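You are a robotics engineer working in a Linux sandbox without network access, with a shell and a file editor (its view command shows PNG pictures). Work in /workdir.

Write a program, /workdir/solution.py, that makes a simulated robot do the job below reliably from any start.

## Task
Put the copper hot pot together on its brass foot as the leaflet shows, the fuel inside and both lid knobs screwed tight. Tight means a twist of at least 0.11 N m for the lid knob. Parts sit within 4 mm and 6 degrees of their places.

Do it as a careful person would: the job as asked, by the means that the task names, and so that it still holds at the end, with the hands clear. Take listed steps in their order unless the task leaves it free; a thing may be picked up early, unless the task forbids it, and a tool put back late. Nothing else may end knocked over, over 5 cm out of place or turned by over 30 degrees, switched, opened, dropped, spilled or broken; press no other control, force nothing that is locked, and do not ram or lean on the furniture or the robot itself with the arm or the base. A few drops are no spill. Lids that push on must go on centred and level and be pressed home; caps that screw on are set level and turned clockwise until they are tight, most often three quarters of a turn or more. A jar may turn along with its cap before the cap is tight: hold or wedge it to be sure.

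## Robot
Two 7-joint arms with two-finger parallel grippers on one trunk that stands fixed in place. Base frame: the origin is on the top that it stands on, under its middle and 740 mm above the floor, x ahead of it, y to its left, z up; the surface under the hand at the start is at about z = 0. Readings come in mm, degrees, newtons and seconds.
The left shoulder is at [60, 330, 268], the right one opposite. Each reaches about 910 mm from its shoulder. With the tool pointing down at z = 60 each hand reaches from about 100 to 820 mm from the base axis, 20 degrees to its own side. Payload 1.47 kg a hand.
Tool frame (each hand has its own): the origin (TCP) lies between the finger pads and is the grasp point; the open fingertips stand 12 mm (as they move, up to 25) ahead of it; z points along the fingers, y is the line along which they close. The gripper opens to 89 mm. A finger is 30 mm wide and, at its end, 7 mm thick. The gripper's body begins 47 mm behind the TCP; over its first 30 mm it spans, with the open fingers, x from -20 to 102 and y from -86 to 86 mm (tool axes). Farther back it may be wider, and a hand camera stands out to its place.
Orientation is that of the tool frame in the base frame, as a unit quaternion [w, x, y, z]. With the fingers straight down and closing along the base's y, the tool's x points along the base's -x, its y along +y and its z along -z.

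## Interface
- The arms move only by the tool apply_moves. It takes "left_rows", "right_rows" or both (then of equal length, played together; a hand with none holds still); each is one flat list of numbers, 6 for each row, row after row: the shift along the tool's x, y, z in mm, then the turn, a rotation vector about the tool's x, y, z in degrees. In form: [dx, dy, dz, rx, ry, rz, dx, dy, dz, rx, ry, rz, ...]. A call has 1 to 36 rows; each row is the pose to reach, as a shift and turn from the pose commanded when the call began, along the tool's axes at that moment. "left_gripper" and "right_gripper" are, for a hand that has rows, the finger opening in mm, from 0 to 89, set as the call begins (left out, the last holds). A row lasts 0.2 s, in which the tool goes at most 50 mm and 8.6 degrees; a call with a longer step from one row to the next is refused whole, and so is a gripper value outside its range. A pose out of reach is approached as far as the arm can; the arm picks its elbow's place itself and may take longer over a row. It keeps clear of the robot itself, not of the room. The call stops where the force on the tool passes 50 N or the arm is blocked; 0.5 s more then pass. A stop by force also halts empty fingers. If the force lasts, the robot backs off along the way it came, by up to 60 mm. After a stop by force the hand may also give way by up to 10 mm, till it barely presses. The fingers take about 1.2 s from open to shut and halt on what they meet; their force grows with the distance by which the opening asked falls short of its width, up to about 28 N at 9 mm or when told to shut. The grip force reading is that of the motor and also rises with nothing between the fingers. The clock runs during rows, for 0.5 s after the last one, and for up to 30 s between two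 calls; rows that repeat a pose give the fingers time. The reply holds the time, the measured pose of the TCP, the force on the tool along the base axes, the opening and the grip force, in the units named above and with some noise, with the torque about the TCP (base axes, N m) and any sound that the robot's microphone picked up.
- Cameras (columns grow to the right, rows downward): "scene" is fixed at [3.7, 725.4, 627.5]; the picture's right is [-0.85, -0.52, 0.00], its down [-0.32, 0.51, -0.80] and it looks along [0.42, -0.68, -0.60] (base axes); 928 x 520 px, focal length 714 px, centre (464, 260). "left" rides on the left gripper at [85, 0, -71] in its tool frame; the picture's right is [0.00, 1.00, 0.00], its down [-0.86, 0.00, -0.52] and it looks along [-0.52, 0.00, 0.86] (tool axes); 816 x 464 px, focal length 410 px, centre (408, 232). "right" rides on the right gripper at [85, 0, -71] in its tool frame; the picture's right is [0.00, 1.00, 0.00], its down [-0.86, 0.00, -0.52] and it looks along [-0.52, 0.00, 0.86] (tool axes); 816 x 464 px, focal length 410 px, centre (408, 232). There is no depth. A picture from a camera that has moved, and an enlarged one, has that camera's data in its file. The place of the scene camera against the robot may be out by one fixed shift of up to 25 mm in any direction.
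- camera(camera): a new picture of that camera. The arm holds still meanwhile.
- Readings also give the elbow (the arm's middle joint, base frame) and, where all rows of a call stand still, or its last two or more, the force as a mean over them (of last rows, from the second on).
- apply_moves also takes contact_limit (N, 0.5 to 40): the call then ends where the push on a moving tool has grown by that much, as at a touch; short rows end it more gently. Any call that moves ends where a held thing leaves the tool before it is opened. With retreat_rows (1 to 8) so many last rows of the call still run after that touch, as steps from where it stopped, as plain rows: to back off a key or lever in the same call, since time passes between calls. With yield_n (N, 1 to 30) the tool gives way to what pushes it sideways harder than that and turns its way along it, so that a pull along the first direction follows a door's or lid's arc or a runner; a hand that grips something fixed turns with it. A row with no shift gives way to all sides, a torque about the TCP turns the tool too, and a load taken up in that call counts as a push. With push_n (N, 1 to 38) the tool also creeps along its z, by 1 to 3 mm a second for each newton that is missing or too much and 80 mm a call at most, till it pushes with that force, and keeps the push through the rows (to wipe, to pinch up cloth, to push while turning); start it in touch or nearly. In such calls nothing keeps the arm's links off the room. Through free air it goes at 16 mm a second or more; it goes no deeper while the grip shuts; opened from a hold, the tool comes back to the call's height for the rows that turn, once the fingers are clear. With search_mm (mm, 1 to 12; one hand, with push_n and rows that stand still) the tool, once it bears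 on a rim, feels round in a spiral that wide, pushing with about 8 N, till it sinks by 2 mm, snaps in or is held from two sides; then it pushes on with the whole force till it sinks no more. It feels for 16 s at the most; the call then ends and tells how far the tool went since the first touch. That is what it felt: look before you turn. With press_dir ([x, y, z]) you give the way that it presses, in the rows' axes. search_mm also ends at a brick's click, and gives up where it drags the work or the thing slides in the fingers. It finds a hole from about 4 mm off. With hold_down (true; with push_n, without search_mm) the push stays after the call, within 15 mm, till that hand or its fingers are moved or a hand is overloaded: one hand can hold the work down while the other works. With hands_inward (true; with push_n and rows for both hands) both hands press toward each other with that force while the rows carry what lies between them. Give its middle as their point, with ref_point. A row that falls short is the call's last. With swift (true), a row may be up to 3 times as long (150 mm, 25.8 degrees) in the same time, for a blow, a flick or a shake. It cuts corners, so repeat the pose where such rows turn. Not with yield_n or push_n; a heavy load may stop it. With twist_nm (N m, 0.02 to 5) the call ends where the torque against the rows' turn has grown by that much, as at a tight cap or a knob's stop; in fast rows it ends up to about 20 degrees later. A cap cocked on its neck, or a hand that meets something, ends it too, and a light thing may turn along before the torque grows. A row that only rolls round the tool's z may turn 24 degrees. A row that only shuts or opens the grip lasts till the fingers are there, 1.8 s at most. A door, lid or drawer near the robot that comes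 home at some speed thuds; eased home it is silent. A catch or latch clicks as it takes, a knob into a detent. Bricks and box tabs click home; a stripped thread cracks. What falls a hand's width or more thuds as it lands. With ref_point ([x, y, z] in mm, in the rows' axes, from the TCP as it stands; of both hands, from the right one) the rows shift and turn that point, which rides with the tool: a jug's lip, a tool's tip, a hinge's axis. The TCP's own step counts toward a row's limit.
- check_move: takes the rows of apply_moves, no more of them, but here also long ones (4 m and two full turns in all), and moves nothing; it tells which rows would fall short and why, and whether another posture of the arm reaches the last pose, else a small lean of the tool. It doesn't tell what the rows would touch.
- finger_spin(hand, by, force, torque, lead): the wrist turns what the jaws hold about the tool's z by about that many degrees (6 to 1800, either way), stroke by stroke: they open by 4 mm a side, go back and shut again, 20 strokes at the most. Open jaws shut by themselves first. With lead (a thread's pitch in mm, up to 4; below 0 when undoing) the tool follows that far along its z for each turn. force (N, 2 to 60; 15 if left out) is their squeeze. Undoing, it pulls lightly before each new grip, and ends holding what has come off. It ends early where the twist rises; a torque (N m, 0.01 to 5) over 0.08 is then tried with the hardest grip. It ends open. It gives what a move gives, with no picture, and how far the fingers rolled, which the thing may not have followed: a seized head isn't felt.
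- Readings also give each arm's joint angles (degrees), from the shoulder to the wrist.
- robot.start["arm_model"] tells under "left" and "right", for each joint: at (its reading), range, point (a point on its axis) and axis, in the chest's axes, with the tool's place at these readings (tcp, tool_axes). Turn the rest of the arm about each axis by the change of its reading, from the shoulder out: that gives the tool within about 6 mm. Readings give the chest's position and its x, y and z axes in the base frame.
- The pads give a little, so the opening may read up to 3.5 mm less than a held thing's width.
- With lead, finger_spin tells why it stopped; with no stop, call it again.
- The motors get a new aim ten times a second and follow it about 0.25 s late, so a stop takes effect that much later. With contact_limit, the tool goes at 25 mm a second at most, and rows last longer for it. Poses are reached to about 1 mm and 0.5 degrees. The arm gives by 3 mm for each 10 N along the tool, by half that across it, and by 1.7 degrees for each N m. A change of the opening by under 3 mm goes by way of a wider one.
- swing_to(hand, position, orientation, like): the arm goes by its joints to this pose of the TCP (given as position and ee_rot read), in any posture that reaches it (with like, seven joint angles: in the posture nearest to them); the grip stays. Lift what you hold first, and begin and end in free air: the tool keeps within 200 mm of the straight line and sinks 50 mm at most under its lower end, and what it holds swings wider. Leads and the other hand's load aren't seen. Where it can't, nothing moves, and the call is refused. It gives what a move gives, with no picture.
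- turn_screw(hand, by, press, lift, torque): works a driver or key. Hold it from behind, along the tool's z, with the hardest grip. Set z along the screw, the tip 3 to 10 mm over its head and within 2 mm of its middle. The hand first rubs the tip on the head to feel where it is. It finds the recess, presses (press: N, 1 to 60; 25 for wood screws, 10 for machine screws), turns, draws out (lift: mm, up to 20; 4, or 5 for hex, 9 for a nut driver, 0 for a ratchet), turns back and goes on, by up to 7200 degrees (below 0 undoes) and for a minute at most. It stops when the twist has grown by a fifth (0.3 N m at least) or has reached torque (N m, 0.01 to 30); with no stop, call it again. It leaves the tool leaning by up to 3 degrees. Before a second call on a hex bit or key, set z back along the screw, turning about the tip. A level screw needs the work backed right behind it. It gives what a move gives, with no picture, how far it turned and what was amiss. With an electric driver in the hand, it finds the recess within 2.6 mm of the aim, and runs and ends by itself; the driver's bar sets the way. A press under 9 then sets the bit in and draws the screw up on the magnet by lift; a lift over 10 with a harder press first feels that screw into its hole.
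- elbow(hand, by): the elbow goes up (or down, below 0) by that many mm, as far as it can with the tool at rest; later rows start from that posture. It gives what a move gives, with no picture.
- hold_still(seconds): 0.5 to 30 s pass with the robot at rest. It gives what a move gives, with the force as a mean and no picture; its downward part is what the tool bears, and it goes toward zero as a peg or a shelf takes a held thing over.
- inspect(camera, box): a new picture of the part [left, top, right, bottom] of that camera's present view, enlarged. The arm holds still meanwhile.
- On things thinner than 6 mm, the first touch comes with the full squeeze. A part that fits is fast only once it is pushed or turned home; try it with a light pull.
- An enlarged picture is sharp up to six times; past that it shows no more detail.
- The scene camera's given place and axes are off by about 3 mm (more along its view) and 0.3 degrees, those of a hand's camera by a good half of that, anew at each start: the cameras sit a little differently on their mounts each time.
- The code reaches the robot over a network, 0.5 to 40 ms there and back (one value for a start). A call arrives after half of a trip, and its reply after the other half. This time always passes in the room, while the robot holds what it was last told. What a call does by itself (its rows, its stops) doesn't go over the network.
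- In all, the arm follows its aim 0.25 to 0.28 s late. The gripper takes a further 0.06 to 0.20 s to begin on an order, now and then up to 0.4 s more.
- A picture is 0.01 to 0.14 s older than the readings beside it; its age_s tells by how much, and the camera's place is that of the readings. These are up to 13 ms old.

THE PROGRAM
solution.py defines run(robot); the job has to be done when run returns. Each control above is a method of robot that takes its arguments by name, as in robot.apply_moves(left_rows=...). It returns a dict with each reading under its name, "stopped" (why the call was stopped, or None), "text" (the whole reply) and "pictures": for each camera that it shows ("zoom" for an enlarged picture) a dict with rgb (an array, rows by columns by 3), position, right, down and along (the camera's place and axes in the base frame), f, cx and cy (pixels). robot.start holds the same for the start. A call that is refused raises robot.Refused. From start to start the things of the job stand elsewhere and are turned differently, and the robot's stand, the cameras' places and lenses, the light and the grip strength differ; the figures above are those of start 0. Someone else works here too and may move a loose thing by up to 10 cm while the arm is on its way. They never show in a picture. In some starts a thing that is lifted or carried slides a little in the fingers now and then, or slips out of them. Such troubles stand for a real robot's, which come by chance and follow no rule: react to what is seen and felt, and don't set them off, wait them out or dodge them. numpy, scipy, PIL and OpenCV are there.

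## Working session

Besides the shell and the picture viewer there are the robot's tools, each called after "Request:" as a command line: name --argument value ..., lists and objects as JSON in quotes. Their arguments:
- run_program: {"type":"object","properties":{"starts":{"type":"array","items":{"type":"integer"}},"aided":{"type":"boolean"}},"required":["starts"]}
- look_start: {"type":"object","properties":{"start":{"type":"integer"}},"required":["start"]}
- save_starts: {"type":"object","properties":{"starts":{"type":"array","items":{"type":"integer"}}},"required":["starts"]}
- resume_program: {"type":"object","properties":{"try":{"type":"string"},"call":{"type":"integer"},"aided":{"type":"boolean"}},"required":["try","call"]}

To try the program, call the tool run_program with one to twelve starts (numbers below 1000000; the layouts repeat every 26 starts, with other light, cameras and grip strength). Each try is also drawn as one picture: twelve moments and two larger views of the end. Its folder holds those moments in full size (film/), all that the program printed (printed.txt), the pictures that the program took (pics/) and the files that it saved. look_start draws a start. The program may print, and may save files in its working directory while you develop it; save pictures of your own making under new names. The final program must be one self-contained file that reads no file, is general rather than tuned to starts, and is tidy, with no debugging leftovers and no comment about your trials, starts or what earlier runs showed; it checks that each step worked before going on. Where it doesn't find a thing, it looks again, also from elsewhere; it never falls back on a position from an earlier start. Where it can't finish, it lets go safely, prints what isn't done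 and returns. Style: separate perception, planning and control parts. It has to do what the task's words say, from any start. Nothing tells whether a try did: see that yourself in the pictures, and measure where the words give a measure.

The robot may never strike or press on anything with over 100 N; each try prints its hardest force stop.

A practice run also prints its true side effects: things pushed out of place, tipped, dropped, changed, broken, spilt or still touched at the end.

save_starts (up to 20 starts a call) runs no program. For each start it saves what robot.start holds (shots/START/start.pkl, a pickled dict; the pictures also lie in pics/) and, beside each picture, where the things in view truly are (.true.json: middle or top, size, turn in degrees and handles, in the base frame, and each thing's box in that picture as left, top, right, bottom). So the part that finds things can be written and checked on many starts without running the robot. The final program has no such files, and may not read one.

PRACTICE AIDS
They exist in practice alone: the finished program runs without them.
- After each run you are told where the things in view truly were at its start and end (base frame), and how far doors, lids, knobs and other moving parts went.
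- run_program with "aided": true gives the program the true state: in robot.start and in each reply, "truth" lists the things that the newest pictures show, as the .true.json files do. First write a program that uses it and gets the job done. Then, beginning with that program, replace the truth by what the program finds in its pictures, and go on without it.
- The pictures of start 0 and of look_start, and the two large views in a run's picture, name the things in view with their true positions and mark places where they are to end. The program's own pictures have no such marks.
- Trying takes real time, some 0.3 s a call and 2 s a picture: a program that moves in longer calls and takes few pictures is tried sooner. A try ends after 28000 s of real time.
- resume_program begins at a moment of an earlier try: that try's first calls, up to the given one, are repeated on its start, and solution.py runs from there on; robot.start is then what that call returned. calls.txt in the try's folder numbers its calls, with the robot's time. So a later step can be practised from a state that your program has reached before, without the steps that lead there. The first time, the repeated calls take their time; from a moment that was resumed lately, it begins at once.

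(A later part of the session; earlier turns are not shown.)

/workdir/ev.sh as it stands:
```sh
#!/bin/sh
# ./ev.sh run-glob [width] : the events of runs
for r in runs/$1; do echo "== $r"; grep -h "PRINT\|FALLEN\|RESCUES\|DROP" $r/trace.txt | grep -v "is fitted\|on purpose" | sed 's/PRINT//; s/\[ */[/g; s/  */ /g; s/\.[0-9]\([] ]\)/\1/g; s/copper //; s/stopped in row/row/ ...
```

Request:
run_program --starts '[2,4,9,20]' --aided true

```text
start 2: the program ran to its end; ended at 1086 s after 835 calls; force stops 0; side effects: none; picture: runs/018_start2/film.png
truly, at the start (base frame, mm): brass foot middle [222.0, 370.0, 7.0], turned -99.0 degrees; fuel cup middle [406.0, 488.0, 11.0], turned 89.0 degrees; fuel tablet middle [395.0, 355.0, 9.0], turned -126.0 degrees; vented stand middle [403.0, 587.0, 29.0], turned 81.0 degrees; copper bowl middle [221.0, 584.0, 38.0], turned -155.0 degrees; copper chimney middle [422.0, 273.0, 35.0], turned 111.0 degrees; ring lid middle [180.0, 165.0, 16.0], turned 90.0 degrees; brass damper middle [307.0, 122.0, 16.0], turned -167.0 degrees; lid knob middle [370.0, 24.0, 13.0], turned 65.0 degrees; lid knob middle [310.0, 214.0, 13.0], turned 13.0 degrees; slotted divider middle [296.0, -86.0, 37.0], turned 0.0 degrees; slotted divider middle [296.0, -121.0, 37.0], turned 0.0 degrees; slotted divider middle [296.0, -156.0, 37.0], turned 0.0 degrees; divider rack middle [296.0, -139.0, 14.0], turned -90.0 degrees; slotted divider middle [296.0, -191.0, 37.0], turned 0.0 degrees; copper pot leaflet middle [576.0, 363.0, 133.0], turned -91.0 degrees
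truly, at the end (base frame, mm): brass foot middle [222.0, 370.0, 7.0], turned -99.0 degrees; fuel cup middle [223.0, 370.0, 17.0], turned -2.0 degrees; fuel tablet middle [223.0, 372.0, 19.0], turned 175.0 degrees; vented stand middle [221.0, 371.0, 35.0], turned 56.0 degrees; copper bowl middle [222.0, 372.0, 94.0], turned 106.0 degrees; copper chimney middle [222.0, 372.0, 153.0], turned 125.0 degrees; ring lid middle [222.0, 370.0, 122.0], turned 105.0 degrees; brass damper middle [361.0, 96.0, 16.0], turned -144.0 degrees; lid knob middle [239.0, 308.0, 128.0], turned 178.0 degrees; lid knob middle [205.0, 433.0, 128.0], turned 131.0 degrees; bitter melon ring middle [252.0, 808.0, 13.0], turned 124.0 degrees; bitter melon ring middle [179.0, 808.0, 13.0], turned 107.0 degrees; bitter melon ring middle [325.0, 808.0, 13.0], turned 141.0 degrees; bitter melon ring middle [106.0, 808.0, 13.0], turned 90.0 degrees; food tray middle [216.0, 845.0, 6.0], turned -90.0 degrees; copper pot leaflet middle [576.0, 363.0, 133.0], turned -91.0 degrees
[1083] Not done: brass damper; 9 attempts have failed.

start 4: the program ran to its end; ended at 455 s after 449 calls; force stops 0; side effects: none; picture: runs/018_start4/film.png
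truly, at the start (base frame, mm): brass foot middle [222.0, 51.0, 7.0], turned 161.0 degrees; fuel cup middle [387.0, 238.0, 11.0], turned 6.0 degrees; fuel tablet middle [488.0, -118.0, 9.0], turned 90.0 degrees; vented stand middle [461.0, 337.0, 29.0], turned 89.0 degrees; copper bowl middle [226.0, 259.0, 38.0], turned 14.0 degrees; copper chimney middle [385.0, 103.0, 35.0], turned -5.0 degrees; ring lid middle [327.0, -240.0, 16.0], turned -59.0 degrees; brass damper middle [370.0, -13.0, 16.0], turned -4.0 degrees; lid knob middle [551.0, -204.0, 13.0], turned -3.0 degrees; lid knob middle [435.0, 34.0, 13.0], turned -34.0 degrees; copper pot leaflet middle [629.0, 84.0, 133.0], turned -88.0 degrees; slotted divider middle [346.0, -386.0, 37.0], turned 0.0 degrees; slotted divider middle [346.0, -421.0, 37.0], turned 0.0 degrees; slotted divider middle [346.0, -456.0, 37.0], turned 0.0 degrees; divider rack middle [346.0, -439.0, 14.0], turned -90.0 degrees; slotted divider middle [346.0, -491.0, 37.0], turned 0.0 degrees
truly, at the end (base frame, mm): brass foot middle [222.0, 51.0, 7.0], turned 161.0 degrees; fuel cup middle [223.0, 51.0, 17.0], turned 76.0 degrees; fuel tablet middle [222.0, 49.0, 19.0], turned 73.0 degrees; vented stand middle [222.0, 51.0, 35.0], turned -31.0 degrees; copper bowl middle [222.0, 51.0, 94.0], turned -30.0 degrees; copper chimney middle [70.0, 167.0, 35.0], turned 58.0 degrees; ring lid middle [327.0, -240.0, 16.0], turned -59.0 degrees; brass damper middle [370.0, -13.0, 16.0], turned -4.0 degrees; lid knob middle [551.0, -204.0, 13.0], turned -3.0 degrees; lid knob middle [435.0, 34.0, 13.0], turned -34.0 degrees; pierced corn round middle [229.0, 582.0, 17.0], turned 107.0 degrees; pierced corn round middle [156.0, 582.0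, 17.0], turned 90.0 degrees; pierced corn round middle [302.0, 582.0, 17.0], turned 124.0 degrees; pierced lotus slice middle [208.0, 695.0, 12.0], turned 141.0 degrees; bitter melon ring middle [229.0, 508.0, 13.0], turned 107.0 degrees; food tray middle [266.0, 545.0, 6.0], turned -90.0 degrees
[451] Not done: copper chimney, ring lid, lid knob, lid knob, brass damper; 9 attempts have failed.

start 9: the program ran to its end; ended at 777 s after 612 calls; force stops 0; side effects: none; picture: runs/018_start9/film.png
truly, at the start (base frame, mm): brass foot middle [338.0, 256.0, 7.0], turned -92.0 degrees; fuel cup middle [482.0, 309.0, 11.0], turned 99.0 degrees; fuel tablet middle [353.0, 392.0, 9.0], turned -92.0 degrees; vented stand middle [403.0, 503.0, 29.0], turned 106.0 degrees; copper bowl middle [207.0, 546.0, 38.0], turned 160.0 degrees; copper chimney middle [238.0, 125.0, 35.0], turned -173.0 degrees; ring lid middle [330.0, -34.0, 16.0], turned -9.0 degrees; brass damper middle [313.0, 118.0, 16.0], turned 7.0 degrees; lid knob middle [456.0, -35.0, 13.0], turned -118.0 degrees; lid knob middle [390.0, 108.0, 13.0], turned -119.0 degrees; copper pot leaflet middle [634.0, 278.0, 133.0], turned -91.0 degrees; bitter melon ring middle [375.0, 708.0, 13.0], turned 141.0 degrees; slotted divider middle [346.0, -186.0, 37.0], turned 0.0 degrees; bitter melon ring middle [302.0, 708.0, 13.0], turned 124.0 degrees; slotted divider middle [346.0, -221.0, 37.0], turned 0.0 degrees; bitter melon ring middle [229.0, 708.0, 13.0], turned 107.0 degrees
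truly, at the end (base frame, mm): brass foot middle [338.0, 256.0, 7.0], turned -92.0 degrees; fuel cup middle [338.0, 257.0, 17.0], turned 98.0 degrees; fuel tablet middle [338.0, 257.0, 19.0], turned -124.0 degrees; vented stand middle [339.0, 254.0, 35.0], turned 64.0 degrees; copper bowl middle [309.0, 383.0, 40.0], turned 108.0 degrees; copper chimney middle [238.0, 125.0, 35.0], turned -173.0 degrees; ring lid middle [330.0, -34.0, 16.0], turned -9.0 degrees; brass damper middle [313.0, 118.0, 16.0], turned 7.0 degrees; lid knob middle [456.0, -35.0, 13.0], turned -118.0 degrees; lid knob middle [390.0, 108.0, 13.0], turned -119.0 degrees; bitter melon ring middle [229.0, 708.0, 13.0], turned 107.0 degrees; bitter melon ring middle [156.0, 708.0, 13.0], turned 90.0 degrees; bitter melon ring middle [302.0, 708.0, 13.0], turned 124.0 degrees; food tray middle [266.0, 745.0, 6.0], turned -90.0 degrees; pierced corn round middle [229.0, 782.0, 17.0], turned 107.0 degrees; square pot middle [346.0, -475.0, 32.0], turned -90.0 degrees
[773] Not done: copper bowl, copper chimney, ring lid, lid knob, lid knob, brass damper; 9 attempts have failed.

start 20: the program ran to its end; ended at 618 s after 515 calls; force stops 0; side effects: none; picture: runs/018_start20/film.png
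truly, at the start (base frame, mm): brass foot middle [248.0, 420.0, 7.0], turned -90.0 degrees; fuel cup middle [432.0, 509.0, 11.0], turned 102.0 degrees; fuel tablet middle [407.0, 434.0, 9.0], turned -10.0 degrees; vented stand middle [357.0, 641.0, 29.0], turned 94.0 degrees; copper bowl middle [51.0, 571.0, 38.0], turned -172.0 degrees; copper chimney middle [427.0, 339.0, 35.0], turned 84.0 degrees; ring lid middle [246.0, 144.0, 16.0], turned -162.0 degrees; brass damper middle [453.0, 126.0, 16.0], turned -100.0 degrees; lid knob middle [263.0, 576.0, 13.0], turned 92.0 degrees; lid knob middle [106.0, 426.0, 13.0], turned 38.0 degrees; slotted divider middle [296.0, -36.0, 37.0], turned 0.0 degrees; slotted divider middle [296.0, -72.0, 37.0], turned 0.0 degrees; bitter melon ring middle [107.0, 858.0, 13.0], turned 90.0 degrees; slotted divider middle [296.0, -106.0, 37.0], turned 0.0 degrees; bitter melon ring middle [179.0, 858.0, 13.0], turned 107.0 degrees; divider rack middle [296.0, -89.0, 14.0], turned -90.0 degrees
truly, at the end (base frame, mm): brass foot middle [248.0, 420.0, 7.0], turned -90.0 degrees; fuel cup middle [248.0, 420.0, 17.0], turned 12.0 degrees; fuel tablet middle [248.0, 422.0, 19.0], turned -30.0 degrees; vented stand middle [249.0, 419.0, 35.0], turned 75.0 degrees; copper bowl middle [249.0, 418.0, 94.0], turned 121.0 degrees; copper chimney middle [250.0, 419.0, 153.0], turned 127.0 degrees; ring lid middle [275.0, 220.0, 16.0], turned 102.0 degrees; brass damper middle [453.0, 126.0, 16.0], turned -100.0 degrees; lid knob middle [263.0, 576.0, 13.0], turned 92.0 degrees; lid knob middle [106.0, 426.0, 13.0], turned 38.0 degrees; bitter melon ring middle [253.0, 858.0, 13.0], turned 124.0 degrees; bitter melon ring middle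 [179.0, 858.0, 13.0], turned 107.0 degrees; bitter melon ring middle [325.0, 858.0, 13.0], turned 141.0 degrees; bitter melon ring middle [107.0, 858.0, 13.0], turned 90.0 degrees; square pot middle [296.0, -325.0, 32.0], turned -90.0 degrees; food tray middle [216.0, 895.0, 6.0], turned -90.0 degrees
[605] Not done: ring lid, lid knob, lid knob, brass damper; 9 attempts have failed.
```

```bash
cd /workdir && ./ev.sh '018_*' 165 | uniq -f1 | cut -c1-165
```

```text
== runs/018_start2
[66] DROP fuel cup at [379 437 21] 166 from goal
[147] DROP vented stand at [333 501. 16] 179 from goal
[206] DROP bowl at [220 527. 29. ] 157 from goal
[266] DROP chimney at [312 312 146] 106 from goal
[326] DROP ring lid at [187 190 94] 186 from goal
[392] DROP lid knob at [276 291 153] 44 from goal
[416] FALLEN 0 [71, 72, 73] lid knob at [312 343 12] reach 24 -> [312 354 12] tilt 180 sup 0.92 cpu 18 truth [([312.0, 354.0, 13], 180), ([310.0, 214.0, 13], 0)]
[416] Moving the lid knob to a free place; it is tilted by 180 degrees.
[416] RESCUES 95 [('l', '3 w25 lean 15 rest 2.9'), ('l', '3 w25 lean 30 rest 2.5')] cpu 0
[473] FALLEN 1 [74, 75, 76] lid knob at [384 295 16] reach 24 -> [381 285 12] tilt 68 sup 0.86 cpu 6 truth [([381.0, 285.0, 12], 68), ([310.0, 214.0, 13], 0)]
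[473] Moving the lid knob to a free place; it is tilted by 68 degrees.
[473] RESCUES 532 [('l', '0 w25 lean 8 rest 0.1'), ('l', '0 w25 lean 8 rest 0.1')] cpu 1
[524] Setback: row 7 (left hand): the held thing left the tool.
[698] DROP lid knob at [254 252 139] 59 from goal
[720] FALLEN 2 [94, 95, 96] lid knob at [336 383 12] reach 24 -> [334 385 13] tilt 179 sup 0.93 cpu 7 truth [([334.0, 386.0, 13], 180), ([204.0, 435.0, 128], 0)]
[720] Moving the lid knob to a free place; it is tilted by 179 degrees.
[720] RESCUES 176 [('l', '2 w25 lean 31 rest 2.5'), ('l', '2 w25 lean 29 rest 2.5')] cpu 0
[762] FALLEN 3 [97, 98, 99] lid knob at [384 296 21] reach 24 -> [375 294 12] tilt 69 sup 0.87 cpu 6 truth [([376.0, 294.0, 12], 68), ([204.0, 435.0, 128], 0)]
[762] Moving the lid knob to a free place; it is tilted by 69 degrees.
[762] RESCUES 535 [('l', '0 w25 lean 9 rest 0.1'), ('l', '0 w25 lean 9 rest 0.1')] cpu 1
[974] DROP brass damper at [249 313 187] 66 from goal
[1011] FALLEN 4 [115, 116, 117] brass damper at [462 274. 16. ] reach 30 -> [458 279 16] tilt 125 sup 0.81 cpu 7 truth [([458.0, 279.0, 16], 126)]
[1011] Moving the brass damper to a free place; it is tilted by 125 degrees.
[1011] RESCUES 211 [('r', '1 w46 lean 35 rest 0.9'), ('r', '1 w46 lean 50 rest 0.9')] cpu 0
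[1065] Setback: the arm fell short.
[1083] Not done: brass damper; 9 attempts have failed.
[1084] Setback: the arm fell short.
== runs/018_start20
[72] The fuel cup stopped 3 mm over its seat.
[89] Setback: the fuel tablet is no longer under the hand.
[100] The fuel tablet is not where it was.
[116] Setback: the fuel tablet is no longer under the hand.
[147] DROP fuel tablet at [365 387 16] 122 from goal
[203] DROP vented stand at [336 563 16] 174 from goal
[286] DROP chimney at [280 294 92] 130 from goal
[348] DROP ring lid at [257 340 203] 80 from goal
[370] FALLEN 0 [71, 72, 73] ring lid at [271. 218. 15] reach 64 -> [275 219 15] tilt 180 sup 0.62 cpu 8 truth [([275.0, 220.0, 16], 180)]
[370] Moving the ring lid to a free place; it is tilted by 180 degrees.
[370] RESCUES 0 [] cpu 0
[370] Setback: there is no way to take the ring lid.
[394] FALLEN 1 [74, 75, 76] ring lid at [275 219 15] reach 64 -> [276 219 14] tilt 179 sup 0.53 cpu 10 truth [([275.0, 220.0, 16], 180)]
[421] FALLEN 2 [78, 79, 80] ring lid at [281. 210 15] reach 64 -> [275 219 16] tilt 180 sup 0.62 cpu 10 truth [([275.0, 220.0, 16], 180)]
[421] Moving the ring lid to a free place; it is tilted by 180 degrees.
[421] RESCUES 0 [] cpu 0
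[421] Setback: there is no way to take the ring lid.
[448] FALLEN 3 [81, 82, 83] ring lid at [275 219 16] reach 64 -> [275 219 14] tilt 179 sup 0.57 cpu 8 truth [([275.0, 220.0, 16], 180)]
[474] FALLEN 4 [85, 86, 87] ring lid at [274. 209 15] reach 64 -> [275 219 15] tilt 179 sup 0.65 cpu 8 truth [([275.0, 220.0, 16], 180)]
[474] Moving the ring lid to a free place; it is tilted by 179 degrees.
[474] RESCUES 0 [] cpu 0
[474] Setback: there is no way to take the ring lid.
[494] FALLEN 5 [88, 89, 90] ring lid at [275 219 15] reach 64 -> [275 219 15] tilt 180 sup 0.64 cpu 8 truth [([275.0, 220.0, 16], 180)]
[494] Moving the ring lid to a free place; it is tilted by 180 degrees.
[494] RESCUES 0 [] cpu 0
[494] Setback: there is no way to take the ring lid.
[515] FALLEN 6 [91, 92, 93] ring lid at [275 219 15] reach 64 -> [275 219 15] tilt 180 sup 0.62 cpu 7 truth [([275.0, 220.0, 16], 180)]
[515] Moving the ring lid to a free place; it is tilted by 180 degrees.
[515] RESCUES 0 [] cpu 0
[515] Setback: there is no way to take the ring lid.
[535] FALLEN 7 [94, 95, 96] ring lid at [275 219 15] reach 64 -> [275 219 15] tilt 179 sup 0.65 cpu 7 truth [([275.0, 220.0, 16], 180)]
[535] Moving the ring lid to a free place; it is tilted by 179 degrees.
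[535] RESCUES 0 [] cpu 0
[535] Setback: there is no way to take the ring lid.
[556] FALLEN 8 [97, 98, 99] ring lid at [275 219 15] reach 64 -> [275 220 14] tilt 179 sup 0.52 cpu 7 truth [([275.0, 220.0, 16], 180)]
[582] FALLEN 9 [101, 102, 103] ring lid at [265 214. 15] reach 64 -> [275 219 15] tilt 179 sup 0.68 cpu 7 truth [([275.0, 220.0, 16], 180)]
[582] Moving the ring lid to a free place; it is tilted by 179 degrees.
[582] RESCUES 0 [] cpu 0
[582] Setback: there is no way to take the ring lid.
[605] FALLEN 10 [104, 105, 106] ring lid at [275 219 15] reach 64 -> [275 219 15] tilt 180 sup 0.65 cpu 8 truth [([275.0, 220.0, 16], 180)]
[605] Moving the ring lid to a free place; it is tilted by 180 degrees.
[605] RESCUES 0 [] cpu 0
[605] Setback: there is no way to take the ring lid.
[605] Not done: ring lid, lid knob, lid knob, brass damper; 9 attempts have failed.
== runs/018_start4
[66] DROP fuel cup at [329 140 73] 140 from goal
[87] FALLEN 0 [13, 14, 15] fuel cup at [301 151. 11. ] reach 32 -> [298 146 26] tilt 90 sup 0.91 cpu 6 truth [([298.0, 146.0, 26], 90)]
[87] Moving the fuel cup to a free place; it is tilted by 90 degrees.
[87] RESCUES 841 [('l', '0 w52 lean 41 rest 0.1'), ('l', '0 w52 lean 21 rest 0.5')] cpu 1
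[130] Setback: the fuel cup is no longer under the hand.
[139] The fuel cup is not where it was.
[210] DROP vented stand at [277 97 43] 64 from goal
[230] FALLEN 1 [34, 35, 36] vented stand at [285. 116. 29.] reach 47 -> [280 112 38] tilt 12 sup 0.94 cpu 6 truth [([280.0, 112.0, 38], 12)]
[230] Moving the vented stand to a free place; it is tilted by 12 degrees.
[230] RESCUES 600 [('l', '0 w5 lean 12 rest 0.0'), ('l', '0 w5 lean 12 rest 0.0')] cpu 2
[332] DROP bowl at [214 232. 20] 183 from goal
[388] DROP chimney at [305 84 146] 91 from goal
[411] FALLEN 2 [62, 63, 64] chimney at [418 100. 35. ] reach 41 -> [381 118. 23] tilt 94 sup 0.82 cpu 6 truth [([381.0, 118.0, 23], 94)]
[411] Moving the chimney to a free place; it is tilted by 94 degrees.
[411] RESCUES 1184 [('r', '0 w44 lean 19 rest 0.5'), ('r', '0 w44 lean 19 rest 0.5')] cpu 2
[443] Setback: the arm fell short.
[444] Setback: no place to look from is in reach.
[448] Setback: the arm fell short.
[449] Setback: no place to look from is in reach.
[450] Not done: chimney, ring lid, lid knob, lid knob, brass damper; 9 attempts have failed.
[452] Setback: the arm fell short.
== runs/018_start9
[105] DROP vented stand at [384 439 16] 165 from goal
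[160] DROP bowl at [313 358 79] 105 from goal
[180] FALLEN 0 [32, 33, 34] bowl at [309 385 37] reach 64 -> [309 382 39] tilt 3 sup 0.78 cpu 8 truth [([309.0, 383.0, 40], 4)]
[196] The bowl is not where it was.
[209] FALLEN 1 [39, 40, 41] bowl at [309. 382 37] reach 64 -> [309 383 39] tilt 3 sup 0.74 cpu 8 truth [([309.0, 383.0, 40], 4)]
[219] The bowl is not where it was.
[232] FALLEN 2 [44, 45, 46] bowl at [309. 384 37] reach 64 -> [309 382 39] tilt 4 sup 0.75 cpu 8 truth [([309.0, 383.0, 40], 4)]
[242] The bowl is not where it was.
[255] FALLEN 3 [49, 50, 51] bowl at [311. 383. 37] reach 64 -> [309 382 39] tilt 3 sup 0.74 cpu 7 truth [([309.0, 383.0, 40], 4)]
[264] The bowl is not where it was.
[277] FALLEN 4 [54, 55, 56] bowl at [308. 384 37] reach 64 -> [309 383. 39] tilt 3 sup 0.76 cpu 8 truth [([309.0, 383.0, 40], 4)]
[288] The bowl is not where it was.
[300] FALLEN 5 [59, 60, 61] bowl at [311. 383. 37] reach 64 -> [309 382 39] tilt 3 sup 0.73 cpu 8 truth [([309.0, 383.0, 40], 4)]
[310] The bowl is not where it was.
[323] FALLEN 6 [64, 65, 66] bowl at [308. 384 37] reach 64 -> [309 382 39] tilt 3 sup 0.76 cpu 8 truth [([309.0, 383.0, 40], 4)]
[334] The bowl is not where it was.
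[348] FALLEN 7 [69, 70, 71] bowl at [311. 383. 37] reach 64 -> [309 382 39] tilt 3 sup 0.75 cpu 8 truth [([309.0, 383.0, 40], 4)]
[358] The bowl is not where it was.
[358] Setback: the bowl cannot be taken.
[374] FALLEN 8 [74, 75, 76] bowl at [308. 384 37] reach 64 -> [310. 382 40. ] tilt 4 sup 0.77 cpu 11 truth [([309.0, 383.0, 40], 4)]
[374] Moving the bowl to a free place; it is tilted by 4 degrees.
[374] RESCUES 525 [('l', '0 w41 lean 4 rest 0.0'), ('l', '0 w41 lean 4 rest 0.0')] cpu 2
[403] Setback: the fingers did not get round the bowl.
[416] FALLEN 9 [77, 78, 79] bowl at [310. 382 40. ] reach 64 -> [309 382 39] tilt 4 sup 0.75 cpu 8 truth [([309.0, 383.0, 40], 4)]
[433] The bowl is not where it was.
[448] FALLEN 10 [84, 85, 86] bowl at [307. 383 37] reach 64 -> [309 382 39] tilt 3 sup 0.76 cpu 8 truth [([309.0, 383.0, 40], 4)]
[460] The bowl is not where it was.
[476] FALLEN 11 [89, 90, 91] bowl at [308. 384 37] reach 64 -> [309 382 39] tilt 3 sup 0.79 cpu 7 truth [([309.0, 383.0, 40], 4)]
[488] The bowl is not where it was.
[501] FALLEN 12 [94, 95, 96] bowl at [307 382 37] reach 64 -> [309 382 39] tilt 4 sup 0.80 cpu 8 truth [([309.0, 383.0, 40], 4)]
[501] Moving the bowl to a free place; it is tilted by 4 degrees.
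[501] RESCUES 525 [('l', '0 w41 lean 4 rest 0.0'), ('l', '0 w41 lean 11 rest 0.0')] cpu 1
[521] Setback: the fingers did not get round the bowl.
[534] FALLEN 13 [97, 98, 99] bowl at [309 382 39] reach 64 -> [309 382 39] tilt 3 sup 0.77 cpu 8 truth [([309.0, 383.0, 40], 4)]
[550] The bowl is not where it was.
[566] FALLEN 14 [104, 105, 106] bowl at [309. 382 37] reach 64 -> [309 383 40. ] tilt 3 sup 0.76 cpu 7 truth [([309.0, 383.0, 40], 4)]
[577] The bowl is not where it was.
[591] FALLEN 15 [109, 110, 111] bowl at [307 381 37] reach 64 -> [309 382 39] tilt 4 sup 0.81 cpu 9 truth [([309.0, 383.0, 40], 4)]
[591] Moving the bowl to a free place; it is tilted by 4 degrees.
[591] RESCUES 522 [('l', '0 w41 lean 4 rest 0.0'), ('l', '0 w41 lean 11 rest 0.0')] cpu 1
[615] Setback: the fingers did not get round the bowl.
[631] FALLEN 16 [112, 113, 114] bowl at [309 382 39] reach 64 -> [309 382 39] tilt 4 sup 0.69 cpu 7 truth [([309.0, 383.0, 40], 4)]
[631] Moving the bowl to a free place; it is tilted by 4 degrees.
[631] RESCUES 513 [('l', '0 w41 lean 13 rest 0.0'), ('l', '0 w41 lean 11 rest 0.0')] cpu 1
[654] Setback: the fingers did not get round the bowl.
[668] FALLEN 17 [115, 116, 117] bowl at [309 382 39] reach 64 -> [309 383 39] tilt 5 sup 0.67 cpu 8 truth [([309.0, 383.0, 40], 4)]
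[668] Moving the bowl to a free place; it is tilted by 5 degrees.
[668] RESCUES 516 [('l', '0 w41 lean 5 rest 0.0'), ('l', '0 w41 lean 17 rest 0.0')] cpu 1
[690] Setback: the fingers did not get round the bowl.
[708] FALLEN 18 [118, 119, 120] bowl at [309 383 39] reach 64 -> [309 382 39] tilt 5 sup 0.66 cpu 8 truth [([309.0, 383.0, 40], 4)]
[708] Moving the bowl to a free place; it is tilted by 5 degrees.
[708] RESCUES 514 [('l', '0 w41 lean 19 rest 0.0'), ('l', '0 w41 lean 13 rest 0.0')] cpu 1
[729] Setback: the fingers did not get round the bowl.
[748] FALLEN 19 [121, 122, 123] bowl at [309 382 39] reach 64 -> [309 382 39] tilt 4 sup 0.71 cpu 7 truth [([309.0, 383.0, 40], 4)]
[748] Moving the bowl to a free place; it is tilted by 4 degrees.
[748] RESCUES 515 [('l', '0 w41 lean 12 rest 0.0'), ('l', '0 w41 lean 11 rest 0.0')] cpu 1
[773] Setback: the fingers did not get round the bowl.
[773] Not done: bowl, copper chimney, ring lid, lid knob, lid knob, brass damper; 9 attempts have failed.
```

```bash
cd /workdir && wc -l src/*.py && cat build.sh && cat src/00_geometry.py src/10_parts.py
```

```text
  117 src/00_geometry.py
  175 src/10_parts.py
  302 src/20_fit.py
   48 src/30_find.py
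  127 src/35_fallen.py
  302 src/40_plan.py
  213 src/45_choose.py
  143 src/50_arm.py
  340 src/60_task.py
  361 src/70_job.py
 2128 total
#!/bin/sh
# ./build.sh -> final file; ./build.sh x -> with dev/x.py appended
cat src/*.py > solution.py
for f in "$@"; do cat dev/$f.py >> solution.py; done
python3 -c "compile(open('solution.py').read(),'solution.py','exec')"
"""Assemble the copper hot pot on its brass foot, in the order of its leaflet.

Every part is a solid of revolution. The hand cameras find the parts by their rims, measure
each one again in the fingers, and check it once it is let go. Lengths are in mm, angles in
degrees, forces in N and torques in N m.
"""
from collections import Counter
from dataclasses import dataclass, replace
from functools import cached_property, lru_cache
from itertools import product

import cv2
import numpy as np
from scipy.optimize import least_squares
from scipy.spatial.transform import Rotation


# ======================================================================================
# Geometry
# ======================================================================================

UP = np.array([0.0, 0.0, 1.0])


def wrap(angle, period=360.0):
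    return (angle + period / 2) % period - period / 2


def unit(vector):
    return vector / (np.linalg.norm(vector, axis=-1, keepdims=True) + 1e-12)


def heading(angle):
    """Level unit vectors at these azimuths."""
    angle = np.radians(angle)
    return np.stack([np.cos(angle), np.sin(angle), np.zeros_like(angle)], -1)


def azimuth(vector):
    return float(np.degrees(np.arctan2(vector[1], vector[0])))


def turn(rotation_vector):
    return Rotation.from_rotvec(np.asarray(rotation_vector, float), degrees=True).as_matrix()


def rotation_vector(matrix):
    return Rotation.from_matrix(matrix).as_rotvec(degrees=True)


def turn_between(start, end):
    """The shortest rotation that takes one unit vector to another."""
    axis = np.cross(start, end)
    return turn(unit(axis) * np.degrees(np.arctan2(np.linalg.norm(axis), start @ end)))


def level_distance(a, b):
    return float(np.hypot(a[0] - b[0], a[1] - b[1]))


def circle(radius, height, count):
    return radius * heading(np.linspace(0, 360, count, endpoint=False)) + height * UP


def grid(*ranges):
    return np.stack(np.meshgrid(*ranges, indexing="ij"), -1).reshape(-1, len(ranges))


def span(half, step):
    count = int(round(half / step))
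    return np.arange(-count, count + 1) * step


class Pose:
    """A place p and axes R; calling it takes points from its own frame to the outer one."""

    def __init__(self, p=(0, 0, 0), R=None):
        self.p = np.array(p, float)
        self.R = np.eye(3) if R is None else np.array(R, float)

    def __call__(self, points):
        return np.asarray(points, float) @ self.R.T + self.p

    def __matmul__(self, other):
        return Pose(self(other.p), self.R @ other.R)

    def inverse(self):
        return Pose(-self.R.T @ self.p, self.R.T)

    def shifted(self, shift):
        return Pose(self.p + shift, self.R)

    def turned(self, rotation, pivot):
        return Pose(pivot + rotation @ (self.p - pivot), rotation @ self.R)

    @property
    def axis(self):
        return self.R[:, 2]

    @property
    def yaw(self):
        return azimuth(self.R[:, 0])

    @property
    def tilt(self):
        return float(np.degrees(np.arccos(np.clip(self.R[2, 2], -1, 1))))


def upright(place, yaw=0.0):
    return Pose(place, turn(UP * yaw))


def tool_down(yaw, lean=0.0):
    """Fingers down, camera on the side of yaw; a positive lean points them away from it."""
    return turn(UP * yaw) @ turn([0, lean, 0]) @ np.diag([1.0, -1.0, -1.0])


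# ======================================================================================
# The parts and the hand
# ======================================================================================

FAR_OFF = 60.0              # distances from a part are told apart up to this


@dataclass(frozen=True, eq=False)
class Shape:
    """A solid of revolution, with (radius, height) pairs measured from its underside."""
    name: str
    profile: tuple          # closed outline of its section
    rims: tuple             # the circles that show as crisp edges
    patch: tuple            # a circle that shows its colour
    tint: tuple             # that colour against the mat's: log green/red, green/blue, brightness

    @cached_property
    def radius(self):
        return max(r for r, _ in self.profile)

    @cached_property
    def height(self):
        return max(z for _, z in self.profile)

    @cached_property
    def size(self):
        """From its middle to its farthest point."""
        return max(np.hypot(r, z - self.height / 2) for r, z in self.profile)

    @cached_property
    def distances(self):
        """Signed distance from the section, in quarter millimetres of radius and of height + FAR_OFF."""
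        solid = np.zeros((int(4 * (self.height + 2 * FAR_OFF)), int(4 * (self.radius + FAR_OFF))), np.uint8)
        cv2.fillPoly(solid, [np.rint(4 * np.add(self.profile, (0, FAR_OFF))).astype(np.int32)], 1)
        return (cv2.distanceTransform(1 - solid, cv2.DIST_L2, 5) - cv2.distanceTransform(solid, cv2.DIST_L2, 5)) / 4

    @cached_property
    def skin(self):
        """Points on the circles through the corners of its profile."""
        return np.concatenate([circle(r, z, 24) for r, z in self.profile])

    @cached_property
    def reversible(self):
        return set(self.profile) == {(r, self.height - z) for r, z in self.profile}


FOOT = Shape(
    "brass foot",
    ((0, 0), (73, 0), (73, 14), (70, 14), (67.2, 6), (42, 6), (42, 11), (39, 14), (30, 14),
     (27.3, 11), (27.3, 6), (0, 6)),
    ((73, 14), (70, 14), (39, 14), (30, 14), (27.3, 11)),
    (58, 6), (-0.28, 0.17, -0.05))
CUP = Shape(
    "fuel cup",
    ((0, 0), (25, 0), (26, 1), (26, 22), (24, 22), (24, 3), (0, 3)),
    ((26, 22), (24, 22)),
    (19, 18), (-0.11, -0.27, -0.33))
TABLET = Shape(
    "fuel tablet",
    ((0, 0), (19.4, 0), (19.4, 17.4), (0, 17.4)),
    ((19.4, 17.4), (19.4, 0.6)),
    (12, 15), (-0.94, -0.31, 0.36))
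STAND = Shape(
    "vented stand",
    ((43.2, 0), (45, 0), (45, 58), (43.2, 58)),
    ((45, 58), (43.2, 58)),
    (44, 50), (-0.33, -0.11, -0.33))
BOWL = Shape(
    "copper bowl",
    ((28, 0), (41, 0), (42, 6), (52, 6), (68, 14), (77, 28), (80, 42), (80, 56.2), (77.5, 56.2),
     (77.5, 42), (74, 28), (66, 17), (50, 12), (30, 14), (24.4, 62.3), (20.6, 62.3),
     (20.6, 71), (18.7, 75), (17.2, 75), (17.2, 60.5)),
    ((80, 56.2), (77.5, 56.2), (24.4, 62.3), (18.7, 75), (17.2, 75)),
    (62, 48), (-0.17, -0.21, -0.08))
CHIMNEY = Shape(
    "copper chimney",
    ((22.4, 0), (24.4, 0), (20, 70), (17.9, 70)),
    ((20, 70), (17.9, 70), (24.4, 0)),
    (18, 45), (-0.41, -0.15, -0.39))
LID = Shape(
    "ring lid",
    ((73, 0), (75, 0), (76, 6), (81, 6), (81, 9), (29.5, 19), (29.5, 31.3), (26.4, 31.3),
     (26.4, 16), (73, 6)),
    ((81, 9), (29.5, 31.3), (26.4, 31.3), (26.5, 16)),
    (62, 12), (-0.5, -0.02, -0.07))
KNOB = Shape(
    "lid knob",
    ((0, 11), (2.7, 11), (2.7, 0), (7.5, 0), (7.5, 7), (12.5, 11), (12.5, 21), (9, 25), (0, 25)),
    ((12.5, 21), (9, 25), (12.5, 11), (7.5, 0)),
    (6, 17), (-0.07, -0.33, -0.56))
DAMPER = Shape(
    "brass damper",
    ((0, 0), (13, 0), (16.5, 4), (16.5, 8), (23, 8), (23, 11), (5, 15), (5, 20), (8, 20),
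     (8, 30), (6, 32), (0, 32)),
    ((23, 11), (23, 8), (8, 30), (6, 32), (8, 20)),
    (15, 11), (-0.3, 0.11, -0.22))
ARM_BASE = Shape("arm base", ((0, 0), (65, 0), (65, 200), (0, 200)), (), (), ())


@dataclass(frozen=True)
class Rod:
    """A fitting that a part has twice, on its +x and -x sides: points along its middle line."""
    points: np.ndarray
    radius: float


STUD_CIRCLE, STUD_TIP = 65.0, 19.5
STUD = Rod(STUD_CIRCLE * heading(0) + np.linspace(11, STUD_TIP - 0.5, 12)[:, None] * UP, 2.5)
HANDLE = Rod(np.array([82.6, 0, 36.5]) + 13 * heading(np.linspace(115, 425, 24))[:, [2, 0, 1]], 1.7)

MAT_CHROMA = (0.4, 0.09)    # log green/red and green/blue of the mat, before a camera's colour cast

CAMERA_MOUNT = Pose([85, 0, -71], turn([0, -31.15, 0]) @ turn([0, 0, 90]))     # as drawn, in the tool frame
MAX_OPENING = 89.0


def fingertip_reach(opening):
    """How far the fingertips stand ahead of the TCP; the linkage carries them on an arc."""
    return float(np.interp(opening, (0, 25, 40, 50, 60, 75, 89), (24.4, 25.1, 24.3, 23, 21.1, 17.2, 12.3)))


def finger_boxes(opening):
    """Low and high corners of boxes that enclose the two fingers, in the tool frame."""
    tip, inner = fingertip_reach(opening), opening / 2
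    boxes = []
    for thickness, back, front in ((8, 60, -1), (15, 60, 15), (30, 80, 38)):
        for side in (1, -1):
            near, far = sorted((side * (inner - 0.3), side * (inner + thickness)))
            boxes.append(((-16.5, near, tip - back), (16.5, far, tip - front)))
    return np.array(boxes)


@dataclass(eq=False)
class Body:
    """A part at a pose."""
    shape: Shape
    pose: Pose

    @property
    def middle(self):
        return self.pose(self.shape.height / 2 * UP)

    @property
    def half_width(self):
        tilt = np.radians(self.pose.tilt)
        return float(np.hypot(self.shape.radius, self.shape.height / 2 * np.sin(tilt)))

    @property
    def bottom(self):
        return float(self.pose(self.shape.skin)[:, 2].min())

    @property
    def top(self):
        return float(self.pose(self.shape.skin)[:, 2].max())

    @property
    def on_its_feet(self):
        """Whether it stands upright on the table."""
        return self.pose.tilt < 4 and self.pose.p[2] < 3

    def distance(self, points):
        local = self.pose.inverse()(points)
        cells = np.stack([local[..., 2] + FAR_OFF, np.hypot(local[..., 0], local[..., 1])], -1) * 4
        cells = np.clip(cells, 0, np.array(self.shape.distances.shape) - 1).astype(int)
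        return self.shape.distances[cells[..., 0], cells[..., 1]]

    def overlaps(self, other):
        return level_distance(self.middle, other.middle) < 0.7 * (self.shape.radius + other.shape.radius)



def clearance(points, bodies):
    """Each point's distance from the table or the nearest body."""
    return np.min([points[..., 2], *(body.distance(points) for body in bodies)], 0)
```

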